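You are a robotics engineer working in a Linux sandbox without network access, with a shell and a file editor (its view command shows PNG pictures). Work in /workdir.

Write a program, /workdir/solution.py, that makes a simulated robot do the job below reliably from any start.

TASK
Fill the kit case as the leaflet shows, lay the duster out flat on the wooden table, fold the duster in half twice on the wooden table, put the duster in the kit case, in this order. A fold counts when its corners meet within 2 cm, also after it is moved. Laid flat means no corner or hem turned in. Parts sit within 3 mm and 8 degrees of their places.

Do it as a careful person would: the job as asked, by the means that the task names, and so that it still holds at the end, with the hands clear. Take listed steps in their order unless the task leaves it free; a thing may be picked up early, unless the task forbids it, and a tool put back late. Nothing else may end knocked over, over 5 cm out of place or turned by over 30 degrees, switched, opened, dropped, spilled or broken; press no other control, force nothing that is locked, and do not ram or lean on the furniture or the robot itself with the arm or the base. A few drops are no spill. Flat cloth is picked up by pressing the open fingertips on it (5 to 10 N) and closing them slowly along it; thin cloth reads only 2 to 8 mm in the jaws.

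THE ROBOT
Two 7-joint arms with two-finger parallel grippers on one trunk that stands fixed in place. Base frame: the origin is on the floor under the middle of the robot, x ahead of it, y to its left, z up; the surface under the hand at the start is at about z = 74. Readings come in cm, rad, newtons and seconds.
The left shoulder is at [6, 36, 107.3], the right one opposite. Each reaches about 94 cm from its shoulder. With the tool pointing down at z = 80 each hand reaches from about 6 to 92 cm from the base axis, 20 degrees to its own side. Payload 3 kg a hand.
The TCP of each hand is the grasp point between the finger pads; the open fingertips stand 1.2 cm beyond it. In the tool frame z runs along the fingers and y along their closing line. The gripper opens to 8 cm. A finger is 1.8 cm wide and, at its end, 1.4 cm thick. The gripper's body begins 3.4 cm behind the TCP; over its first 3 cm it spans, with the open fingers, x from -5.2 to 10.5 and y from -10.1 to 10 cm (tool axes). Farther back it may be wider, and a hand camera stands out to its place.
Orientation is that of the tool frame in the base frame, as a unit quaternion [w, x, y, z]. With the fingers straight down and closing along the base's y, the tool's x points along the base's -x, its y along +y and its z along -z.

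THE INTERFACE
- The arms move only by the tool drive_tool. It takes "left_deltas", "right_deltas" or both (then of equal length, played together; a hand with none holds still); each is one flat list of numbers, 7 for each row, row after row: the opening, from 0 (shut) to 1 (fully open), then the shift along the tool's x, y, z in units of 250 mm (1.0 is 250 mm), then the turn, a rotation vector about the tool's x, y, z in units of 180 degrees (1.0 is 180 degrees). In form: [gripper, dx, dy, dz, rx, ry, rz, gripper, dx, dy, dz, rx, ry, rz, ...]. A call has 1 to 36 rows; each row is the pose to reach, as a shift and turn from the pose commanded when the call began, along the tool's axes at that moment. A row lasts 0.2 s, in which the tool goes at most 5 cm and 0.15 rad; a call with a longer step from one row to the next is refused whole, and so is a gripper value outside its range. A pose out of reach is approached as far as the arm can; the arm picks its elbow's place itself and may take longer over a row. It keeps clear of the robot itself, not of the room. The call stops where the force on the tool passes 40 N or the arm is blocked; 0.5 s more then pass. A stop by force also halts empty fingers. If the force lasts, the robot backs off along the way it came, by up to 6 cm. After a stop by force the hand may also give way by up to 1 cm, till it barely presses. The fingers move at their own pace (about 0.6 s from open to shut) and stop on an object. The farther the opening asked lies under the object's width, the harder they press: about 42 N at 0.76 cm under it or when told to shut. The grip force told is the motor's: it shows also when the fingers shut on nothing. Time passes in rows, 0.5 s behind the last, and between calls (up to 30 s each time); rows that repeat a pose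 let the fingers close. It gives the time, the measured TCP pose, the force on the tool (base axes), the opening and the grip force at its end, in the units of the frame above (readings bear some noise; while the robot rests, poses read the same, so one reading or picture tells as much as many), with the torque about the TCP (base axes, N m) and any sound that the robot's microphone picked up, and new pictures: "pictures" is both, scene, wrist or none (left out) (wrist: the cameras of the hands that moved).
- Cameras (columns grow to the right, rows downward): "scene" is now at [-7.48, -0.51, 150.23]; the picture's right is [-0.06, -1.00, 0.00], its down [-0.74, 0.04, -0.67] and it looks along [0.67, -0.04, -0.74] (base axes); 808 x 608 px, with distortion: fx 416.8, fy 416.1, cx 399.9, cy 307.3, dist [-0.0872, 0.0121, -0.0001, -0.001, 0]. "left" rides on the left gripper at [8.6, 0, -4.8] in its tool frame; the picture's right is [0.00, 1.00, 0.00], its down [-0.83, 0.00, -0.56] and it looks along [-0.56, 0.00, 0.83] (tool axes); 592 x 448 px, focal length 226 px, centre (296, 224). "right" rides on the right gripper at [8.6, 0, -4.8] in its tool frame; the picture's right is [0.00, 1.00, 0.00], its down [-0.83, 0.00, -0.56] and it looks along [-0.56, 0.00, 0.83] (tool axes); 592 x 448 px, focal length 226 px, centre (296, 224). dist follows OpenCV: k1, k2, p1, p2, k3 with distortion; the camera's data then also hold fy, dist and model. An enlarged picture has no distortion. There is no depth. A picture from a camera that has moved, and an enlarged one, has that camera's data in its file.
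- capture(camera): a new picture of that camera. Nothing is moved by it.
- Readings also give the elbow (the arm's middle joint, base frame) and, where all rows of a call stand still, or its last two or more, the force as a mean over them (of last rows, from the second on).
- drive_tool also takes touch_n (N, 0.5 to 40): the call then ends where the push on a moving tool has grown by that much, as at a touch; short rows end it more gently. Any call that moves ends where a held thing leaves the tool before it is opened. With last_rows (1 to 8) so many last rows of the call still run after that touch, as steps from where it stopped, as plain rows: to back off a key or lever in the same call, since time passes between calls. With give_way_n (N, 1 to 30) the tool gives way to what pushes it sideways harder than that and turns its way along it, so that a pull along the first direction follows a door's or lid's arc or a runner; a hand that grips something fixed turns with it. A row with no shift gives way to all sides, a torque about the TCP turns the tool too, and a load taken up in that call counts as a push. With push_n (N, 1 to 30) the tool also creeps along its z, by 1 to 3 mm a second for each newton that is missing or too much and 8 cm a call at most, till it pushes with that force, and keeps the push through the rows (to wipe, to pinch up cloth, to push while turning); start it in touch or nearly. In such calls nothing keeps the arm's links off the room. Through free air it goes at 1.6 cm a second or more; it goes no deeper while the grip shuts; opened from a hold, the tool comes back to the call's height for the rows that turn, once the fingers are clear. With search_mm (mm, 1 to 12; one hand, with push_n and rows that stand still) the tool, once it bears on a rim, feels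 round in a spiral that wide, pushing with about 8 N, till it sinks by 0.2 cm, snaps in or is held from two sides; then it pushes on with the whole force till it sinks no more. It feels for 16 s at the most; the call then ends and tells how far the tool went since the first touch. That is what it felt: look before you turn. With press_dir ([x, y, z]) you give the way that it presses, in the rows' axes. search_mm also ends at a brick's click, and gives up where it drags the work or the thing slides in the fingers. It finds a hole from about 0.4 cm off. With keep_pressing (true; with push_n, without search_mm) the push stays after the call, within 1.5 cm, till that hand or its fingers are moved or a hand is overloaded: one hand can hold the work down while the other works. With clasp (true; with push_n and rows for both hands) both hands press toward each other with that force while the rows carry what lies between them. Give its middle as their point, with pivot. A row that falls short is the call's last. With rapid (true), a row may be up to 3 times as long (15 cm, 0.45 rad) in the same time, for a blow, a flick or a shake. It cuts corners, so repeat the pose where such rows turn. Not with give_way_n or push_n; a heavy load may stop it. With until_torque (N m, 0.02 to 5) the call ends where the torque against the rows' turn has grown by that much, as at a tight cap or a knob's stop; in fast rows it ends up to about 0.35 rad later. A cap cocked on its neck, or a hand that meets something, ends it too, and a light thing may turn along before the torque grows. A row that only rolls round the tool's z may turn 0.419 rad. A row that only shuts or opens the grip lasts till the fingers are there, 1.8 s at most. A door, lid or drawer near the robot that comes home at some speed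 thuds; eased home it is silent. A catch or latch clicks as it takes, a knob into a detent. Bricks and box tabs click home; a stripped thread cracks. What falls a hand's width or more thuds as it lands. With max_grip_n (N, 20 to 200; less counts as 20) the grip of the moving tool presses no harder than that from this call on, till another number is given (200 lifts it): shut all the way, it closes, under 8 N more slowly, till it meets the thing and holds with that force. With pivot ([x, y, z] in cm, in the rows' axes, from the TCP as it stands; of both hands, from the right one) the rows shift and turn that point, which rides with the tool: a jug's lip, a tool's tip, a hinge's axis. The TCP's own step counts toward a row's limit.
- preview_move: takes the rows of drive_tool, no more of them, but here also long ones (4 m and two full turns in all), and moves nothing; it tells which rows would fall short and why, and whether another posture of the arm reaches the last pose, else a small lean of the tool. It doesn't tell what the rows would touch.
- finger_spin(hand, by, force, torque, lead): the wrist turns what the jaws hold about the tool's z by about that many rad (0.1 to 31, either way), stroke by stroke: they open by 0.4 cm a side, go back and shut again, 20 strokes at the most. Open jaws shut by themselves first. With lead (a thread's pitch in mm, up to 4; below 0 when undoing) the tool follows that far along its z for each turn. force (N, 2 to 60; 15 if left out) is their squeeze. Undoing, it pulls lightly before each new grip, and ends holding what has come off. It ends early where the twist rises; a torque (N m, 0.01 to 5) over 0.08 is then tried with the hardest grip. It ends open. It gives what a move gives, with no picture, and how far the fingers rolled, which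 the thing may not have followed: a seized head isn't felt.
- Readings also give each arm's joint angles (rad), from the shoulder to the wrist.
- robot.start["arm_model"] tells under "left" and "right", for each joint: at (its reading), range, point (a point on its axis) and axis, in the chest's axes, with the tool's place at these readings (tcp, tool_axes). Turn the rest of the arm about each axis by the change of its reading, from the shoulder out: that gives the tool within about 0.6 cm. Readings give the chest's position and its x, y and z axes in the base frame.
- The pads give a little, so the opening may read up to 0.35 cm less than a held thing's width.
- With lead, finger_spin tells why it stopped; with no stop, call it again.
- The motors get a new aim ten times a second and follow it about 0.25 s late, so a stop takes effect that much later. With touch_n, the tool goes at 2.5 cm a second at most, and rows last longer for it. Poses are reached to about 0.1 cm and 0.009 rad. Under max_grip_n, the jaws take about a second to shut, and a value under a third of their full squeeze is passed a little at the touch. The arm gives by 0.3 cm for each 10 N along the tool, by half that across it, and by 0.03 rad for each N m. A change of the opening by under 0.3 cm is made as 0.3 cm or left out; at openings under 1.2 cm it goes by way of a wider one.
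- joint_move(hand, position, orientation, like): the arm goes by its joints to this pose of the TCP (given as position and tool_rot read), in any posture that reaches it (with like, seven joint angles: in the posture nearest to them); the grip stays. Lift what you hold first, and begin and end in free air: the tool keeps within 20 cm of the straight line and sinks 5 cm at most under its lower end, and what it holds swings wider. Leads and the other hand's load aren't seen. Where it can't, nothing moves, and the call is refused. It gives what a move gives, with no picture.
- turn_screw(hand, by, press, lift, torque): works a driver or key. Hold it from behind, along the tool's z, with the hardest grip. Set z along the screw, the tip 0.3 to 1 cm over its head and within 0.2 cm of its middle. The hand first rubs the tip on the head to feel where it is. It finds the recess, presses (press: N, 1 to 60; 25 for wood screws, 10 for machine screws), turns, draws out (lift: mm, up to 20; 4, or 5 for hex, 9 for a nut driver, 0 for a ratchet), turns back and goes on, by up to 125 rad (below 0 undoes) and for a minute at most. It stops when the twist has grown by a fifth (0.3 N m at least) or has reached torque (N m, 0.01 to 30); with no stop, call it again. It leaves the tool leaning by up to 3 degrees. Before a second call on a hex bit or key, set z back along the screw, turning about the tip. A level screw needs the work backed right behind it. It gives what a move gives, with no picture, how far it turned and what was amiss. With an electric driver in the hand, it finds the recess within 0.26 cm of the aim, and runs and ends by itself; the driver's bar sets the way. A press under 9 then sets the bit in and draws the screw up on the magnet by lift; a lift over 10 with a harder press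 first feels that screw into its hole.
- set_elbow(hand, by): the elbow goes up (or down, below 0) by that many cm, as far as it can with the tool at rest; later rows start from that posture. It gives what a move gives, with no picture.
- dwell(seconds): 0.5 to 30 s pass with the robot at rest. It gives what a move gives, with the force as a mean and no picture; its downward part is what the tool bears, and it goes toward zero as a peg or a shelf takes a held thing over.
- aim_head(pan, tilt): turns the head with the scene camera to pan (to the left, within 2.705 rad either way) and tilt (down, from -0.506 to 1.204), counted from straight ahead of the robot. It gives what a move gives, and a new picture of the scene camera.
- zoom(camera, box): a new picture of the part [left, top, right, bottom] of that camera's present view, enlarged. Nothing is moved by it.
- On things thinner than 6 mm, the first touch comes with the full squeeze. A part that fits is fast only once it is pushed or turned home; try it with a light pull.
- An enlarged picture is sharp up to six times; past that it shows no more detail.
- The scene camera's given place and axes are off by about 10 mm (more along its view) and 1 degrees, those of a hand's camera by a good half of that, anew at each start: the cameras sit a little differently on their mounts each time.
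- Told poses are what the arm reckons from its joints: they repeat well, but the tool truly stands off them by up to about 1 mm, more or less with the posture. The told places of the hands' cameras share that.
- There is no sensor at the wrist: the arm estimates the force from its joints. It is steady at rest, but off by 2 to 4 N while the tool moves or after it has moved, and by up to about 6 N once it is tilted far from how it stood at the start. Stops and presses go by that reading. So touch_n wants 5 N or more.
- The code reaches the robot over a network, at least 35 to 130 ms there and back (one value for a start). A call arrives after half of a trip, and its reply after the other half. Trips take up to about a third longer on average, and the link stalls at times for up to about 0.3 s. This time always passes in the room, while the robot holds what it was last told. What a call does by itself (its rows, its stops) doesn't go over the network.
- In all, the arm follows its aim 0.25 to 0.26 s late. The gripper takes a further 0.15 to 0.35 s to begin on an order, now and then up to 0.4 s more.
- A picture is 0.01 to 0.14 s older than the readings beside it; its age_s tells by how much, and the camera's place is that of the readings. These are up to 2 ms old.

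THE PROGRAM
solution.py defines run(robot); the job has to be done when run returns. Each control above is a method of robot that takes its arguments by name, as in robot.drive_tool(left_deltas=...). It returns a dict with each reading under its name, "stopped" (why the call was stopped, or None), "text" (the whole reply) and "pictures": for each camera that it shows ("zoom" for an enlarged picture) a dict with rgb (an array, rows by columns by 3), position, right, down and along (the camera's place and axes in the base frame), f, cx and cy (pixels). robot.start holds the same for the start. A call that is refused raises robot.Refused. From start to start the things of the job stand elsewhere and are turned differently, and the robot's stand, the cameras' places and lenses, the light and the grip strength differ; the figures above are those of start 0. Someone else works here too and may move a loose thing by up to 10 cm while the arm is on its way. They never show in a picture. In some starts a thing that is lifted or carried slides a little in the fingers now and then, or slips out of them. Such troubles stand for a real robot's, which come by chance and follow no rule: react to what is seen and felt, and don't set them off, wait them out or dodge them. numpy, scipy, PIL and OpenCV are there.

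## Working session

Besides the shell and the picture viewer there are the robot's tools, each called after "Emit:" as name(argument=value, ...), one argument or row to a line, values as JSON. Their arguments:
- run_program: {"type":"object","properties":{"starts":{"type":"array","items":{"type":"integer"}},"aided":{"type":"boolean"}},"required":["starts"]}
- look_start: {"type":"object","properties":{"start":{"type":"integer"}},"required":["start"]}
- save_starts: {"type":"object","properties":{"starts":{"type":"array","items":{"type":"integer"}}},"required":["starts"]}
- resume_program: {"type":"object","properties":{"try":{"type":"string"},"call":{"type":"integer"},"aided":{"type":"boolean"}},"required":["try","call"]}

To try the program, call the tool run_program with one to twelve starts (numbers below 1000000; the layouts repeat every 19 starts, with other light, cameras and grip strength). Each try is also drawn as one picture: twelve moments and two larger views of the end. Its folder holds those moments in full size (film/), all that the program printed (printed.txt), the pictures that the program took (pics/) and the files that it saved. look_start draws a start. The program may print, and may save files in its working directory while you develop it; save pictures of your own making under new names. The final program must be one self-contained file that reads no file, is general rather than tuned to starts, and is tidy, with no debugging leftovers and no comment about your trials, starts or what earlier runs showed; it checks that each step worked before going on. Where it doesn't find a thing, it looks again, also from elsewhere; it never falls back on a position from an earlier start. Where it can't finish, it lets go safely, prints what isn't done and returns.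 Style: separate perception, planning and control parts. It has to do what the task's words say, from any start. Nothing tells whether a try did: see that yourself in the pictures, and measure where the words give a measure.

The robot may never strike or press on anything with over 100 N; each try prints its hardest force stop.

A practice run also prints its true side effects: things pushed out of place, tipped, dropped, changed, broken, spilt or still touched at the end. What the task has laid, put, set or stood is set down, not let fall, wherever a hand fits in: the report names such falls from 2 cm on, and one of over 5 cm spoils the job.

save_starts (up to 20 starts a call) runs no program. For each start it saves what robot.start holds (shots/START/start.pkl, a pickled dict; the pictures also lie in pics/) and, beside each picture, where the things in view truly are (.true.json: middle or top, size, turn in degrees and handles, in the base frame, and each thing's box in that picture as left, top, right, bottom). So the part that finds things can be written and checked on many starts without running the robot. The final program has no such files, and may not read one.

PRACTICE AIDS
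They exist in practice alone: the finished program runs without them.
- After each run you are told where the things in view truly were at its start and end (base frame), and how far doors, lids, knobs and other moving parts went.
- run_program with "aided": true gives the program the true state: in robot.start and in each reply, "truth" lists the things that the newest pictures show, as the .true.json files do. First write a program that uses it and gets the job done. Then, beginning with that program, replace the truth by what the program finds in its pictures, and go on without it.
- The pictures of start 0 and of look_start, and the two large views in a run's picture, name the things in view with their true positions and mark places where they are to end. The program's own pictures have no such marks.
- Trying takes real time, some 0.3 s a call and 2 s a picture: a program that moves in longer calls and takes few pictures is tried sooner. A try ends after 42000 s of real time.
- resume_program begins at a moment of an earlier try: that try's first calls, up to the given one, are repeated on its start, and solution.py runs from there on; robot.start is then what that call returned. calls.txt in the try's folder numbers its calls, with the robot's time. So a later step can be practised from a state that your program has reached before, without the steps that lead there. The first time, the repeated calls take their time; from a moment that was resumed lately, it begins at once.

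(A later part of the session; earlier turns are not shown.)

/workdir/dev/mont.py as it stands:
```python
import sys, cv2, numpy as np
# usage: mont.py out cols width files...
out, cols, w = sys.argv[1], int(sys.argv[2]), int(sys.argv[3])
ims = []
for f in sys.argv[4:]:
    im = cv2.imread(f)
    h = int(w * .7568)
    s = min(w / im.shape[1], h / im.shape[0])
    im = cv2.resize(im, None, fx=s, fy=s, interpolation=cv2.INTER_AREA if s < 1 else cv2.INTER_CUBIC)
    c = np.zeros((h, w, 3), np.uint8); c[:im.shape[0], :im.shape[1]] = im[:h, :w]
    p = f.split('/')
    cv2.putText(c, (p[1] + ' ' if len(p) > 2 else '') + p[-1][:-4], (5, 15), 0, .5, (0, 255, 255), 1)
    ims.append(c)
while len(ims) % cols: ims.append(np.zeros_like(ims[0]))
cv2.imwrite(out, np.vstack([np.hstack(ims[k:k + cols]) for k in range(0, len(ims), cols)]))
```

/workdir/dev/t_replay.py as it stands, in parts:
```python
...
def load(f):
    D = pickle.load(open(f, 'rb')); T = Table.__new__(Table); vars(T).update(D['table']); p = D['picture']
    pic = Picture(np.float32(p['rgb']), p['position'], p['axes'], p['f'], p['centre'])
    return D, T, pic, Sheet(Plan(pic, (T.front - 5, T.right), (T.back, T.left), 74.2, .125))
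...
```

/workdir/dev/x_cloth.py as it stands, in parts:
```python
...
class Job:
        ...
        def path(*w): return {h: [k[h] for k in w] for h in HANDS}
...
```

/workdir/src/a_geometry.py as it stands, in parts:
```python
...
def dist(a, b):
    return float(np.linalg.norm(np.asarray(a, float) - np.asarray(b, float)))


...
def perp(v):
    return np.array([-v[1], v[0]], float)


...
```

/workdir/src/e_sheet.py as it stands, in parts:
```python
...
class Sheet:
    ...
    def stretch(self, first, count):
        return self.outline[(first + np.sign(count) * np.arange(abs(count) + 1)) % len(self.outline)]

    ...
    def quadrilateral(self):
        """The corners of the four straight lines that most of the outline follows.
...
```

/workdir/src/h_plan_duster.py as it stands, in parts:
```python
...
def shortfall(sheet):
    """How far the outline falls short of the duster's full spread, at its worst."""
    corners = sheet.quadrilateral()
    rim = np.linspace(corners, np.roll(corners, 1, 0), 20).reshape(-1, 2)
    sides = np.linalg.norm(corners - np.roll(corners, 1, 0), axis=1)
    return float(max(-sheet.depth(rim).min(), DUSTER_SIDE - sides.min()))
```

View /workdir/v/a.png

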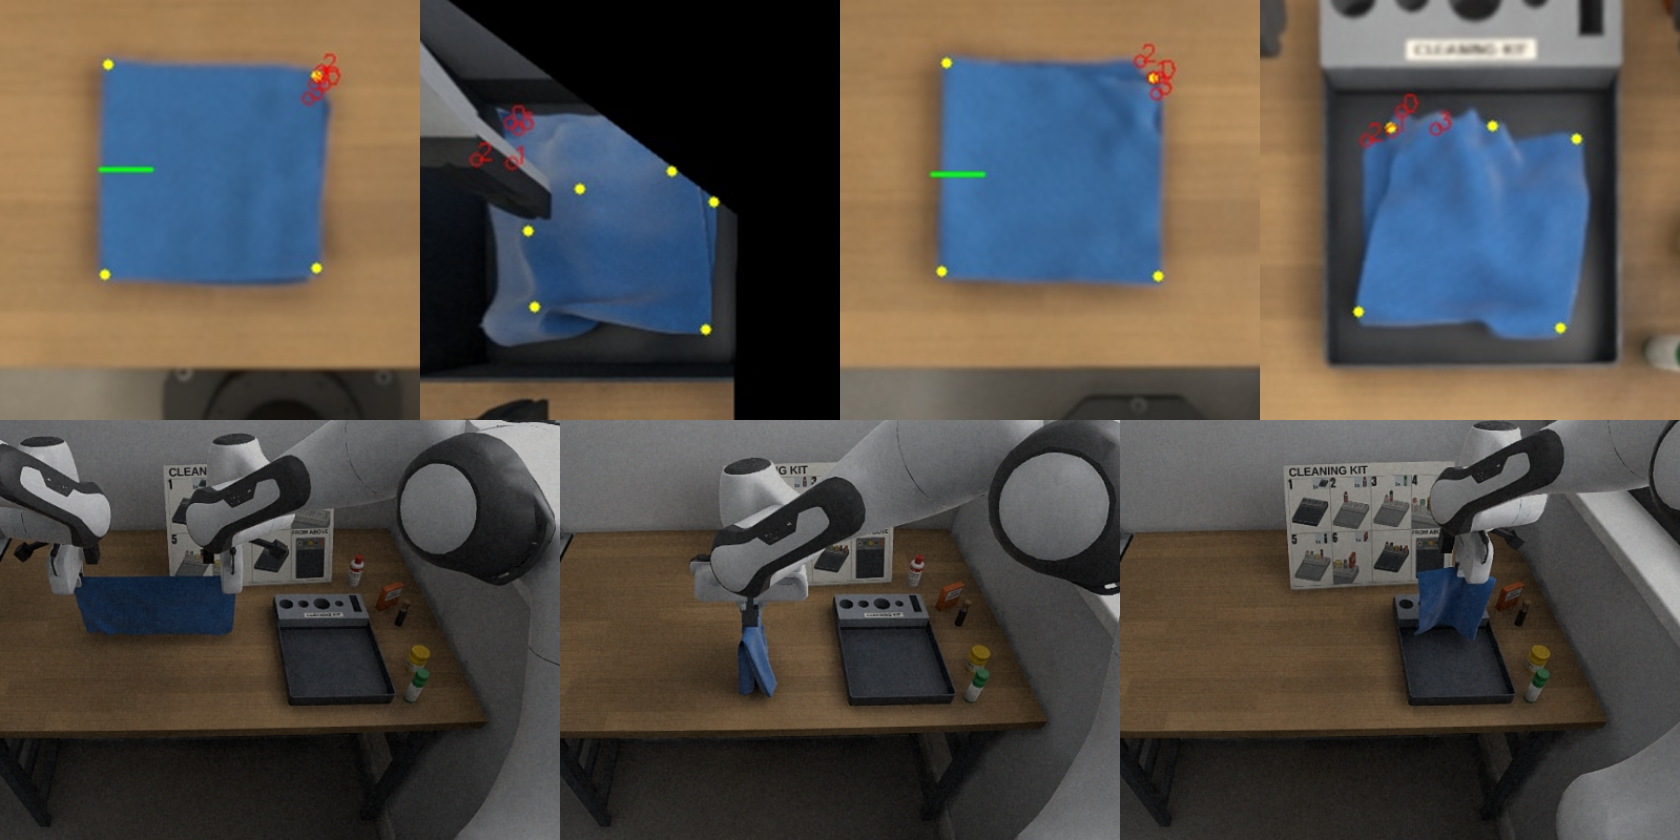

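```bash
cd /workdir && grep -H "STOP" runs/010_start*/log.txt | grep -v touch_n | sed 's/runs.010_//; s/.log.txt//' | cut -c1-330; echo; grep -h -B3 "PINCH.*0\.0[,}]" runs/010_start{5,7,16,17}/log.txt | grep -E "push_n|PINCH" | cut -c1-200; tail -5 runs/010_start15/log.txt | cut -c1-250; cat runs/010_start18/calls.txt | sed -n '78,82p' | cut -c1-300
```

```text
start1:   #69 t=145.8 r2  r [49.78 -3.17 76.69] a=[65  0 -1] F=[ 0  1 -1] w=5.48 STOP in row 2 (right hand): the arm was blocked; the commanded pose is now the measured one
start18:   #77 t=165.0 r7 {'push_n': 4.0} l [45.36 22.17 75.44] a=[25  0  0] F=[0 0 0] w=3.67 | r [44.3  -3.82 75.53] a=[131   0  -1] F=[-1  1 -1] w=4.67 STOP in row 6 (right hand): the arm was blocked (forearm on something outside); the commanded pos
start18:   #80 t=170.9 r19  l [ 52.79  12.14 108.95] a=[ 6 15  0] F=[ 0 -2 -1] w=7.97 | r [ 44.33 -25.6  104.41] a=[33  0  0] F=[-2 -1  0] w=7.99 STOP in row 16 (right hand): the arm was blocked (forearm on something outside); the commanded po
start18:   #97 t=206.3 r11  l [ 55.28   8.87 115.83] a=[ 0 19  0] F=[-1 -1 -1] w=7.99 | r [ 44.77 -32.71 109.82] a=[ 1 -1  0] F=[ 0  1 -1] w=7.99 STOP in row 11 (right hand): the arm was blocked; the commanded pose is now the measured one
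start18:   #110 t=236.7 r14  l [ 55.07   8.77 115.82] a=[-1 19  1] F=[-1  0 -1] w=7.99 | r [ 44.39 -32.98 109.95] a=[1 0 0] F=[0 0 0] w=7.99 STOP in row 14 (right hand): the arm was blocked (forearm on something outside); the commanded po
start2:   #135 t=308.6 r12 {'push_n': 7.0} l [53.17 12.13 75.48] a=[-151    0    0] F=[ 0 -2 -2] w=1.36 | r [ 53.14 -12.79  75.59] a=[13 -1  0] F=[-2  0  2] w=1.33 STOP in row 8 (left hand): the arm was blocked (forearm on the other arm); the commanded pose is 
start2:   #141 t=316.6 r12 {'push_n': 8.0} l [53.64 10.33 75.46] a=[-151    0    0] F=[0 0 0] w=1.09 STOP in row 10 (left hand): the arm was blocked (arm near the other arm); the commanded pose is n
start3:   #73 t=151.3 r1  l [44.95 17.54 76.07] a=[-14   0   0] F=[1 0 0] w=0.0 | r [48.14 -2.34 76.19] a=[151   0   0] F=[3 2 1] w=0.28 STOP in row 1 (left hand): the held thing left the tool; the commanded pose is now the measured o

   #79 t=177.1 r8 {'push_n': 7.0} l [36.11  7.51 75.39] a=[-143    0    0] F=[-3 -1 12] w=0.23 | r [ 39.85 -16.    75.43] a=[142   0   0] F=[ 0 -1  5] w=0.0 
PINCH hem () {'left': 0.23, 'right': 0.0}
   #84 t=183.7 r8 {'push_n': 8.0} r [ 40.53 -14.97  75.46] a=[143   0   0] F=[ 1 -3  2] w=0.0 
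PINCH hem (8.0,) {'right': 0.0}
   #102 t=233.1 r8 {'push_n': 7.0} l [46.05 15.75 75.36] a=[-83   0   0] F=[-1 -3  7] w=0.25 | r [ 49.84 -14.37  75.45] a=[97  0  0] F=[ 1 -1  9] w=0.0 
PINCH fold1 () {'left': 0.25, 'right': 0.0}
   #54 t=110.1 r8 {'push_n': 7.0} l [68.65  3.49 75.38] a=[-77   0   0] F=[-1  0  7] w=0.15 | r [ 50.75 -11.81  75.32] a=[-2  0  0] F=[-1 -1  6] w=0.26 
PINCH hem () {'left': 0.0, 'right': 0.24}
   #71 t=151.5 r8 {'push_n': 7.0} l [51.16 16.26 75.38] a=[-152    0    0] F=[0 0 6] w=0.29 | r [51.68 -6.65 75.33] a=[133   0   0] F=[-1  1  5] w=0.0 
PINCH hem () {'left': 0.29, 'right': 0.0}
   #76 t=158.2 r8 {'push_n': 8.0} r [52.77 -5.77 75.34] a=[133   0  -1] F=[0 1 7] w=0.0 
PINCH hem (8.0,) {'right': 0.0}
   #94 t=203.0 r8 {'push_n': 7.0} l [61.51 18.49 75.38] a=[-86   0   0] F=[ 0 -1  6] w=0.26 | r [ 63.28 -11.08  75.33] a=[94  0  0] F=[-1  1  9] w=0.0 
PINCH fold1 () {'left': 0.24, 'right': 0.0}
   #66 t=132.4 r12 {'push_n': 7.0} l [45.66 17.94 75.39] a=[-145    0    0] F=[-2  4 12] w=0.22 | r [48.36 -5.51 75.42] a=[140   0   0] F=[-1  0  5] w=0.0 
PINCH hem () {'left': 0.22, 'right': 0.0}
   #55 t=110.0 r12 {'push_n': 7.0, 'max_grip_n': 25} l [46.66 -1.04 75.33] a=[-80   0   0] F=[ 2 -1  7] w=0.0 | r [ 29.88 -13.75  75.65] a=[-5  0  0] F=[ 2 -1  6] w=0.73 
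PINCH hem () {'left': 0.0, 'right': 0.34}
   #73 t=150.8 r12 {'push_n': 7.0, 'max_grip_n': 25} l [52.85 12.57 75.34] a=[-47   0   0] F=[2 0 8] w=0.17 | r [30.45  7.24 75.34] a=[73  0  1] F=[-1  0  6] w=0.03 
PINCH hem () {'left': 0.17, 'right': 0.0}
   #90 t=190.6 r12 {'push_n': 7.0, 'max_grip_n': 25} l [53.89 10.61 75.33] a=[-46   0   0] F=[2 0 7] w=0.25 | r [ 54.29 -13.22  75.36] a=[29  0  0] F=[ 1 -3  7] w=0.0 
PINCH hem () {'left': 0.25, 'right': 0.0}
   #95 t=197.3 r12 {'push_n': 8.0, 'max_grip_n': 25} r [ 53.74 -11.96  75.36] a=[29  0  0] F=[2 0 5] w=0.0 
PINCH hem (8.0,) {'right': 0.0}
   #126 t=270.6 r12 {'push_n': 8, 'max_grip_n': 25} r [37.33 -0.79 75.38] a=[-5  0  0] F=[2 0 9] w=0.0 
PINCH fold2 (8,) {'right': 0.0}
   #120 t=281.1 r13  l [ 34.42  39.75 111.02] a=[0 0 0] F=[ 0 -1  2] w=7.99 | r [ 34.17 -34.07  79.83] a=[89  0  0] F=[ 0 -1  0] w=7.97  right hand out of reach, approached as far as the arm can: row 1 (row 1: joint 4 at its end (1 is at the shoulder
SPAN 26 right hand would fall short: row 1 (row 1: the arm would meet the robot's body; short by 1.0 cm and 0.0 rad; another posture of the arm reaches the la
SPAN 24 right hand would fall short: row 1 (row 1: the arm would meet the robot's body; short by 2.0 cm and 0.0 rad; another posture of the arm reaches the la
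SPAN 22 right hand would fall short: row 1 (row 1: the arm would meet the robot's body; short by 3.0 cm and 0.0 rad; another posture of the arm reaches the la
SPAN 20 right hand would fall short: row 1 (row 1: the arm would meet the robot's body; short by 4.0 cm and 0.0 rad; another posture of the arm reaches the la
78 166.2 s drive_tool
79 167.2 s drive_tool
80 170.9 s drive_tool
81 171.0 s capture
82 174.8 s drive_tool
```

```bash
cd /workdir && ls runs/010_start18/film/ && python3 dev/mont.py v/a.png 3 560 runs/010_start18/film/06* runs/010_start18/film/07* runs/010_start18/film/08* runs/010_start15/film/10* runs/010_start15/film/11* runs/010_start2/film/08*; python3 - <<'E'
import pickle,numpy as np
np.set_printoptions(precision=3,suppress=True)
s=pickle.load(open('/workdir/shots/0/start.pkl','rb'))
for h in ('left','right'):
    m=s['arm_model'][h]
    print(h, {k:(v if k!='joints' else None) for k,v in m.items()})
    if 'joints' in m:
        for j in m['joints']: print(j)
print([k for k in s])
E
```

```text
00_0s.png
01_19s.png
02_37s.png
03_64s.png
04_89s.png
05_110s.png
06_131s.png
07_162s.png
08_199s.png
09_237s.png
10_271s.png
11_302s.png
left {'at': [0.46914, 0.52011, 0.074, 1.47236, -0.04102, 1.15139, 0.54978], 'range': [[-2.86234, 2.86234], [-1.72788, 1.72788], [-2.86234, 2.86234], [0.10472, 3.03687], [-2.86234, 2.86234], [-0.57596, 3.12414], [-3.64774, 2.07694]], 'point': [[6.0, 36.0, 0.0], [6.0, 36.0, 0.0], [20.01, 28.9, 27.42], [26.1, 25.13, 23.33], [59.03, 5.33, 15.19], [59.03, 5.33, 15.19], [66.53, 0.74, 4.48]], 'axis': [[0.0, 0.0, -1.0], [0.4521, 0.892, 0.0], [-0.4433, 0.2247, -0.8678], [0.5081, 0.8605, -0.0368], [-0.7784, 0.4771, 0.408], [0.5228, 0.8525, 0.0006], [0.0005, -0.001, 1.0]], 'slides': [False, False, False, False, False, False, False],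 'tcp': [66.52, 0.75, -5.52], 'tool_axes': [[-1.0, 0.0003, 0.0005], [0.0003, 1.0, 0.001], [-0.0005, 0.001, -1.0]]}
right {'at': [-0.08116, -0.51522, 0.00122, 2.5494, 0.00035, 1.10811, -0.08186], 'range': [[-2.86234, 2.86234], [-1.72788, 1.72788], [-2.86234, 2.86234], [0.10472, 3.03687], [-2.86234, 2.86234], [-0.57596, 3.12414], [-3.64774, 2.07694]], 'point': [[6.0, -36.0, 0.0], [6.0, -36.0, 0.0], [-9.52, -34.74, 27.5], [-2.36, -35.31, 31.56], [35.55, -38.36, 21.78], [35.55, -38.36, 21.78], [44.32, -39.06, 11.07]], 'axis': [[0.0, 0.0, 1.0], [0.081, 0.9967, 0.0], [-0.4911, 0.0399, 0.8702], [0.0799, 0.9968, -0.0006], [0.8916, -0.0718, -0.447], [0.0801, 0.9968, -0.0003], [-0.0007, -0.0002, -1.0]], 'slides': [False, False, False, False, False, False, False], 'tcp': [44.31, -39.07, 1.07], 'tool_axes': [[-1.0, -0.0017, 0.0007], [-0.0017, 1.0, -0.0002], [-0.0007, -0.0002, -1.0]]}
['stopped', 'text', 'time', 'left_position', 'left_tool_rot', 'left_ft_force', 'left_ft_torque', 'left_gripper_width', 'left_gripper_force', 'left_joint angles', 'left_elbow', 'right_position', 'right_tool_rot', 'right_ft_force', 'right_ft_torque', 'right_gripper_width', 'right_gripper_force', 'right_joint angles', 'right_elbow', 'chest position', 'chest axes', 'head pan, tilt', 'pictures', 'arm_model']
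```

View /workdir/v/a.png

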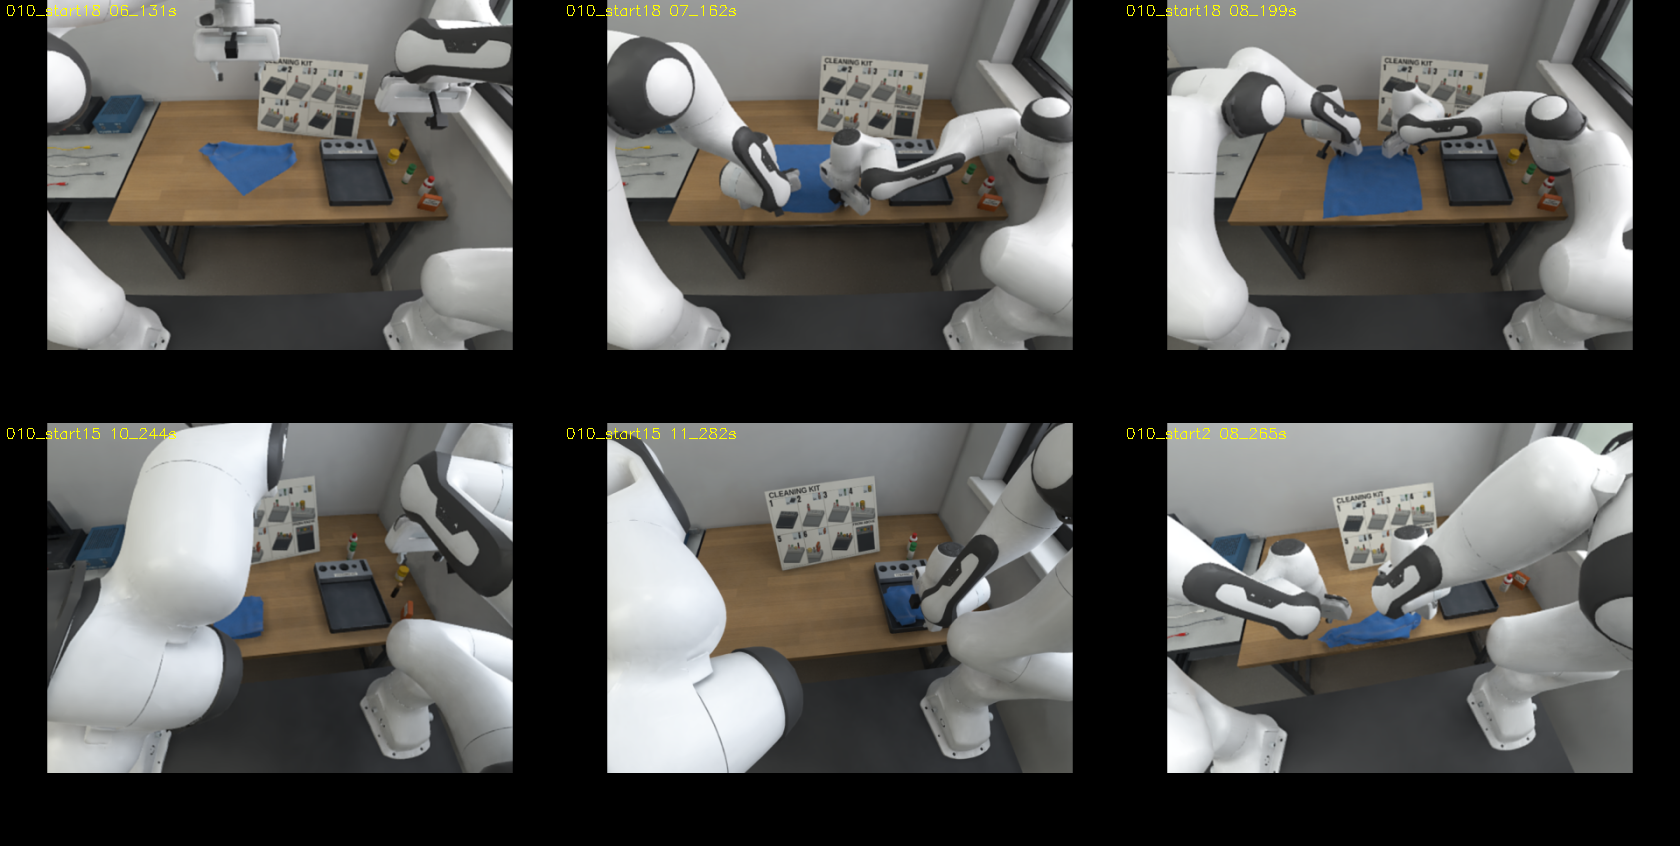

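```bash
cd /workdir && cat dev/t_replay.py && grep -A1 -E "^LOOK [5678] " runs/010_start0/log.txt | cut -c1-260 && python3 - <<'E'
import pickle, cv2, numpy as np
ims=[]
for s,k in ((0,5),(1,5),(1,8),(11,4),(16,4),(9,5)):
    d=pickle.load(open(f'runs/010_start{s}/look{k:02d}.pkl','rb'))
    im=d['picture']['rgb'][...,::-1]
    b=(im[...,0].astype(int)-im[...,2])>40
    ys,xs=np.nonzero(b[:,120:470]); cy,cx=int(np.median(ys)),int(np.median(xs))+120
    c=cv2.getRectSubPix(np.ascontiguousarray(im),(240,210),(cx,cy))
    ims.append(cv2.resize(c,(560,490),interpolation=cv2.INTER_CUBIC))
cv2.imwrite('v/a.png',np.vstack([np.hstack(ims[:3]),np.hstack(ims[3:])]))
E
```

```text
import pickle, glob, time, sys
exec(''.join(open(f).read() for f in sorted(glob.glob('src/*.py'))))
np.set_printoptions(precision=1, suppress=True, linewidth=200)
def load(f):
    D = pickle.load(open(f, 'rb')); T = Table.__new__(Table); vars(T).update(D['table']); p = D['picture']
    pic = Picture(np.float32(p['rgb']), p['position'], p['axes'], p['f'], p['centre'])
    return D, T, pic, Sheet(Plan(pic, (T.front - 5, T.right), (T.back, T.left), 74.2, .125))
if __name__ == '__main__':
  for f in sorted(glob.glob('runs/008_start[035]/look0[3-6].pkl')):
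    D, T, pic, s = load(f); H = hems(s); t0 = time.time(); out = None
    if H:
        _, a, b = H[0]
        ch = {h: [pinch_choices(h, s, T, fixtures(T), t, bearing(b.place - a.place)) for t in (a, b)] for h in HANDS}
        pp = pair_pinches(ch, np.array([T.front + 18, 5]))
        out = pp and [(p.shut.position[:2], p.pose.angles[:2]) for p in pp.values()] + [round(arms_gap(pp['left'].shut, pp['right'].shut), 1)]
    print(f[9:], round(s.area), round(shortfall(s), 1), out, round(time.time() - t0, 1))
LOOK 5 hem t 171.8 call 76 area 679 short 15.2 ([[60.1, -9.2, 74.6], [67.9, 21.0, 76.7], [43.7, 8.8, 74.1], [53.7, -11.7, 74.1]], 0.62, 76.7)
  hems [(1.6, [71.8, -12.9], [68.9, 20.0]), (6.7, [68.9, 20.0], [44.3, 8.6]), (8.1, [44.3, 8.6], [54.1, -16.2])]
--
LOOK 6 hem t 203.9 call 88 area 703 short 14.7 ([[58.6, -9.2, 74.2], [67.7, 21.3, 76.2], [43.2, 11.7, 74.1], [52.5, -10.2, 74.1]], 0.64, 76.4)
  hems [(2.7, [70.0, -13.3], [69.0, 20.9]), (7.1, [43.6, 11.4], [52.1, -14.7]), (7.2, [69.0, 20.9], [43.6, 11.4])]
--
LOOK 7 hem t 234.1 call 100 area 739 short 14.4 ([[59.1, -6.2, 74.2], [68.7, 24.0, 76.2], [43.4, 14.6, 74.1], [55.3, -11.5, 74.1]], 0.68, 77.0)
  hems [(3.6, [71.0, -10.5], [69.9, 23.5]), (7.2, [69.9, 23.5], [43.8, 14.1]), (8.3, [43.8, 14.1], [52.3, -12.9])]
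--
LOOK 8 hem t 266.0 call 112 area 782 short 13.8 ([[58.3, -8.3, 74.2], [67.2, 22.2, 76.1], [42.1, 14.2, 74.1], [53.5, -14.1, 74.1]], 0.71, 76.1)
  hems [(4.2, [69.8, -12.3], [68.5, 21.8]), (5.9, [42.6, 14.0], [54.6, -17.0]), (8.0, [68.5, 21.8], [42.6, 14.0])]
```

View /workdir/v/a.png

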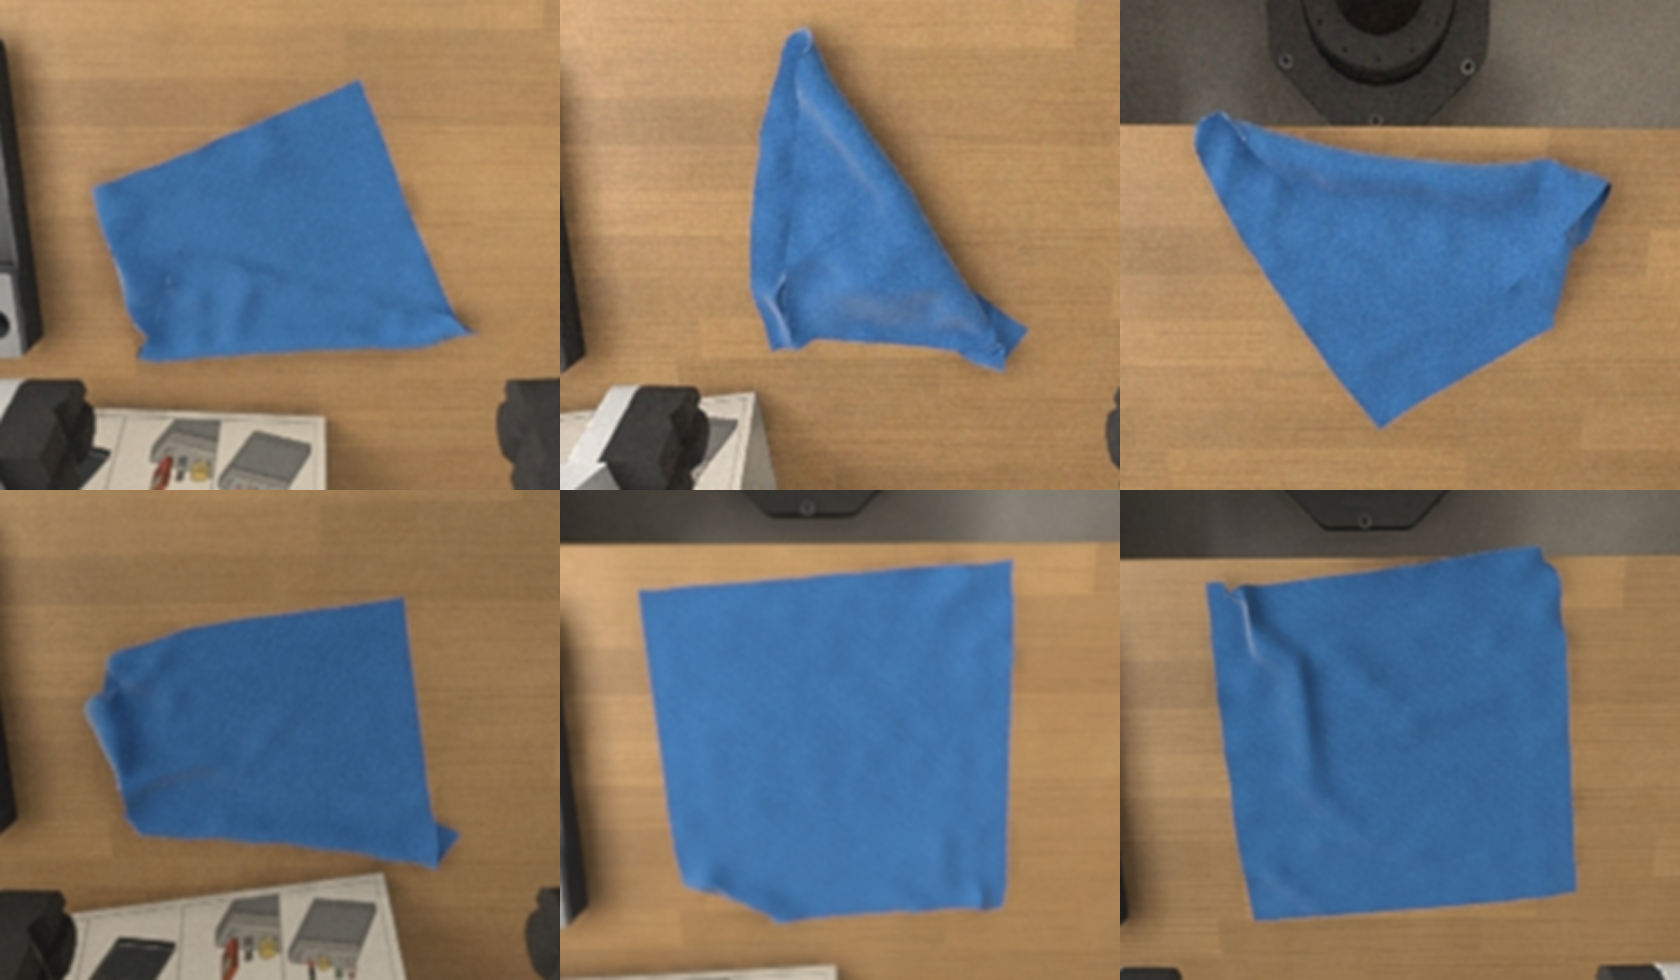

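```bash
cd /workdir && cat > dev/t_corner.py <<'E'
import sys; sys.path.insert(0,'dev')
from t_replay import *
def line(P):
    m=P.mean(0); u=np.linalg.svd(P-m)[2][0]; u=u*np.sign(u@(P[-1]-P[0])); return m,u,np.abs((P-m)@perp(u)).max()
rows=[]
for f in sorted(glob.glob('runs/0[01][08]_start*/look*.pkl')):
    D,T,pic,s=load(f)
    if not s.found or not D['truth'] or D['tag'].startswith('fold'): continue
    C=np.array(D['truth']['own_corners'])
    for t in s.tips:
        (m1,u1,d1),(m2,u2,d2)=[line(s.stretch(t.index+w*4,w*28)) for w in (-1,1)]
        ang=np.degrees(np.arccos(u1@u2))
        k=np.linalg.solve(np.c_[u1,-u2],m2-m1); apex=m1+k[0]*u1
        d=np.linalg.norm(C[:,:2]-t.place,axis=1); j=d.argmin()
        rows.append((d[j],C[j,2],max(d1,d2),ang,dist(apex,t.place),np.linalg.norm(C[j,:2]-apex),s.area))
R=np.array(rows); pickle.dump(R,open('/tmp/R.pkl','wb'))
true=(R[:,0]<1.2)&(R[:,1]<74.35); near=R[:,0]<2.5
np.set_printoptions(precision=2)
print(len(R),true.sum(),near.sum())
for c,n in ((2,'dev'),(3,'ang'),(4,'gap'),(5,'apexerr')):
    print(n,np.percentile(R[true,c],[5,25,50,75,90]),np.percentile(R[~near,c],[2,5,25,50,75]))
for dev in (.15,.2,.25,.35):
  for gap in (.5,.7,1.0):
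    ok=(R[:,2]<dev)&(abs(R[:,3]-90)<18)&(R[:,4]<gap)
    print(dev,gap,'recall',ok[true].mean().round(2),'n',ok.sum(),'false',(ok&~near).sum())
E
python3 dev/t_corner.py
```

```text
Traceback (most recent call last):
  File "/workdir/dev/t_corner.py", line 8, in <module>
    if not s.found or not D['truth'] or D['tag'].startswith('fold'): continue
                                        ~^^^^^^^
KeyError: 'tag'
```

```bash
cd /workdir && sed -i "s/D\['tag'\]/D.get('tag','')/" dev/t_corner.py && python3 dev/t_corner.py
```

```text
644 220 348
dev [0.06 0.1  0.2  0.71 0.94] [0.11 0.14 0.4  0.74 1.05]
ang [ 51.01  86.38  91.39  93.99 102.84] [ 38.26  49.22  81.95 104.68 133.35]
gap [0.1  0.25 0.41 0.92 1.87] [0.1  0.17 0.48 1.05 1.96]
apexerr [0.2  0.38 0.56 1.08 2.13] [1.96 2.68 4.42 6.37 9.95]
0.15 0.5 recall 0.37 n 106 false 7
0.15 0.7 recall 0.39 n 112 false 9
0.15 1.0 recall 0.39 n 112 false 9
0.2 0.5 recall 0.45 n 135 false 11
0.2 0.7 recall 0.49 n 145 false 14
0.2 1.0 recall 0.49 n 146 false 14
0.25 0.5 recall 0.48 n 147 false 14
0.25 0.7 recall 0.52 n 159 false 18
0.25 1.0 recall 0.53 n 162 false 19
0.35 0.5 recall 0.5 n 163 false 20
0.35 0.7 recall 0.55 n 180 false 25
0.35 1.0 recall 0.56 n 186 false 27
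```

```bash
cd /workdir
cat > dev/t_bias.py <<'E'
import sys; sys.path.insert(0,'dev')
from t_replay import *
np.set_printoptions(precision=2)
for f in sorted(glob.glob('runs/010_start*/look*.pkl')):
    D,T,pic,s=load(f)
    if not s.found or s.area<1055: continue
    C=np.array(D['truth']['own_corners'])[:,:2]; Q=s.quadrilateral()
    C=C[[np.linalg.norm(C-q,axis=1).argmin() for q in Q]]
    print(f[9:],round(s.area),round(shortfall(s),1),(Q-C).ravel(), np.linalg.norm(C-np.roll(C,1,0),axis=1).round(1))
E
python3 dev/t_bias.py; cat src/d_table.py; sed -n 1,45p src/c_case.py
```

```text
start0/look09.pkl 1077 3.0 [-0.63 -0.05  0.25 -0.49  0.2   0.32 -3.7  -3.18] [29.9 33.  32.8 29.8]
start11/look06.pkl 1059 1.5 [-0.52 -0.11 -0.96  0.58 -0.31 -0.14 -0.18  0.3 ] [33.1 32.  32.4 32.9]
start11/look07.pkl 1086 0.7 [-0.37 -0.04 -0.54  0.24 -0.19 -0.11  0.08  0.45] [33.1 32.5 33.5 33.4]
start15/look05.pkl 1067 1.5 [-0.1   0.43 -0.44  0.09 -0.    0.59 -1.63 -1.44] [31.5 32.9 32.3 30.9]
start16/look05.pkl 1060 2.0 [ 1.54 -2.41  0.05 -0.02  0.07  0.17 -0.81 -0.37] [29.6 30.6 33.  31.9]
start17/look05.pkl 1059 1.3 [-0.04  0.42  0.26 -0.32  0.73  0.37  0.37 -1.37] [33.3 33.4 32.5 30.6]
start17/look06.pkl 1089 0.5 [-0.07  0.46 -0.1  -0.41  0.2  -0.01  0.3  -0.08] [33.2 33.7 33.3 32.7]
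start18/look05.pkl 1074 2.0 [ 1.81 -1.93 -0.13 -0.5   0.38 -0.18 -0.1  -0.6 ] [31.  31.3 33.2 32.2]
start18/look06.pkl 1073 1.3 [ 1.51 -1.2  -0.16  0.47  0.37  0.08 -0.14 -0.23] [31.1 30.8 33.2 32.6]
start3/look06.pkl 1098 0.5 [-0.24  0.21 -0.19 -0.25  0.26  0.09  0.28 -0.23] [33.5 33.7 33.4 32.7]
start5/look05.pkl 1059 1.4 [ 0.82 -0.6  -0.12  0.29  0.01  0.13  0.39 -0.06] [31.6 31.1 33.1 32.8]
start5/look06.pkl 1078 1.1 [ 0.24 -0.42  0.28 -0.01 -0.02  0.25  0.37  0.06] [32.4 32.4 33.1 32.4]
start7/look04.pkl 1064 1.1 [ 0.04 -0.32  0.2   0.34 -0.44  0.74  0.35  0.15] [33.2 32.3 31.5 31.6]
start9/look04.pkl 1072 1.1 [-0.2   0.05 -0.15 -0.    0.05 -0.14  0.05  0.53] [32.9 33.1 32.9 32.8]
start9/look05.pkl 1057 2.1 [ 0.01 -0.02  0.2   0.09 -0.97  1.84  1.09  0.18] [32.9 33.3 32.5 29.4]


LEAFLET_WIDTH, LEAFLET_HEIGHT, LEAFLET_DEPTH, LEAFLET_LEAN = 42.0, 26.5, 19.5, 27.0
WOOD = np.float32([160, 125, 85])    # the table's colour, to which pictures are balanced


def hues(rgb):
    """Colour without brightness."""
    return np.log((rgb[..., [0, 2]] + 4) / (rgb[..., [1]] + 4))


def wood_gains(picture):
    """The gains that give the table in this picture its standard colour."""
    rgb = cv2.blur(picture.rgb, (5, 5))[::3, ::3].reshape(-1, 3)
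    hue = hues(rgb)
    brown = (hue[:, 0] > 0.1) & (hue[:, 0] < 0.5) & (hue[:, 1] < -0.18) & (hue[:, 1] > -0.8)
    return WOOD / np.median(rgb[brown], axis=0) if brown.sum() > 200 else np.ones(3)


def is_wood(rgb):
    return np.all(np.abs(hues(rgb) - hues(WOOD)) < [0.11, 0.2], axis=-1) & (brightness(rgb) > 55)


class Table:
    """The edges of the table top, and the foot of the leaflet that stands on it."""

    def __init__(self, pictures):
        plans = [Plan(picture, (10, -100), (130, 80), TABLE_Z, 0.3) for picture in pictures]
        wood = np.any([is_wood(plan.rgb) & plan.seen for plan in plans], axis=0)
        wood = ndimage.binary_opening(wood, iterations=3)
        wood &= largest_patch(ndimage.binary_dilation(wood, iterations=10))
        places = plans[0].places
        rows, columns = (np.flatnonzero(wood.sum(axis) > 40) for axis in (1, 0))
        self.found = len(rows) > 100 and len(columns) > 300
        if not self.found:
            return
        self.front = places[int(np.percentile(wood[:, columns].argmax(0), 60)), 0, 0]
        self.back = places[rows[-1], 0, 0]
        self.right, self.left = places[0, columns[[0, -1]], 1]
        paper = sum(plan.seen * (brightness(plan.rgb) > 135) * (np.abs(hues(plan.rgb)[..., 1]) < 0.17)
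                    for plan in plans) / np.maximum(sum(plan.seen * 1.0 for plan in plans), 1)
        self.leaflet, match = self.match_leaflet(plans[0], paper * self.holds(places, 1.0))
        self.found = match > 0.3

    def holds(self, points, margin=0.0):
        low, high = np.array([self.front, self.right]), np.array([self.back, self.left])
        return np.all((points[..., :2] > low + margin) & (points[..., :2] < high - margin), axis=-1)

    @staticmethod
    def match_leaflet(plan, paper):
        """The right and left end of the straight edge at which the paper begins, and the match."""
        best = (0.0, None)
        x, y = np.meshgrid(*[np.arange(-24, 24.1, plan.cell)] * 2, indexing="ij")
        for slant in np.arange(-30, 31, 1.5):
            back = heading(slant)
            behind, along = x * back[0] + y * back[1], np.abs(y * back[0] - x * back[1])
            strip = (behind > 0) & (behind < 2) & (along < LEAFLET_WIDTH / 2)
            before = (behind < 0) & (behind > -2) & (along < LEAFLET_WIDTH / 2)
            kernel = np.float32(strip / strip.sum() - before / before.sum())
            scores = cv2.filter2D(np.float32(paper), -1, kernel, borderType=cv2.BORDER_CONSTANT)
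            if scores.max() > best[0]:
                middle = plan.places[np.unravel_index(scores.argmax(), scores.shape)] - 0.5 * back
                best = (scores.max(), middle + np.outer([-0.5, 0.5], perp(back)) * LEAFLET_WIDTH)
        return best[1], best[0]

    def clear_to(self, right, left):
        """How far back the table is bare of the leaflet between these two values of y."""
        foot = np.linspace(*self.leaflet, 43)
        return min([self.back, *foot[(foot[:, 1] > right) & (foot[:, 1] < left), 0]])


# The kit case, measured from its middle: x runs from the tray to the rack of sockets.
RACK_Z = TABLE_Z + 4.0
CASE_HALF = np.array([15.0, 10.8])
RIM_Z = TABLE_Z + 2.6
TRAY_MIDDLE = np.array([-4.3, 0.0])
TRAY_HALF = np.array([10.2, 10.3])
TRAY_Z = TABLE_Z + 0.4
ROW_X = 11.23
HOLES = {"bottle": (8.2, 1.65), "tube": (4.1, 1.25), "tin": (-0.3, 1.95), "brush": (-4.5, 1.0)}
SLOT = (np.array([ROW_X, -8.4]), np.array([2.95, 0.9]))
LABEL = (np.array([7.38, 0.0]), np.array([0.66, 4.5]))
RACK_LOW, RACK_HIGH = np.array([6.3, -10.4]), np.array([14.5, 10.4])


class Case:
    def __init__(self, x, y, yaw):
        self.middle, self.yaw = np.array([x, y]), yaw

    def place(self, local, z=RACK_Z):
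        local = np.asarray(local, float)[..., :2]
        flat = self.middle + local @ about(UP, self.yaw)[:2, :2].T
        return np.concatenate([flat, np.full_like(flat[..., :1], z)], -1)

    def local(self, points):
        return (np.asarray(points, float)[..., :2] - self.middle) @ about(UP, self.yaw)[:2, :2]

    def socket(self, name, z=RACK_Z):
        return self.place([ROW_X, HOLES[name][0]] if name in HOLES else SLOT[0], z)

    def rack_corners(self):
        return self.place(list(itertools.product(*zip(RACK_LOW, RACK_HIGH))))

    def edges(self, names):
        """Points on the named sockets' and the label's edges; normals point to the bright side."""
        points, normals = [], []
        ring = np.array([heading(a) for a in range(0, 360, 10)])
        for name in names:
            if name in HOLES:
                points.append([ROW_X, HOLES[name][0]] + HOLES[name][1] * ring)
                normals.append(ring)
        for (middle, half), sign in [(LABEL, -1)] + [(SLOT, 1)] * ("cartridge" in names):
            for normal in (heading(a) for a in range(0, 360, 90)):
                spread = np.linspace(-0.8, 0.8, 10)[:, None] * perp(normal)
```

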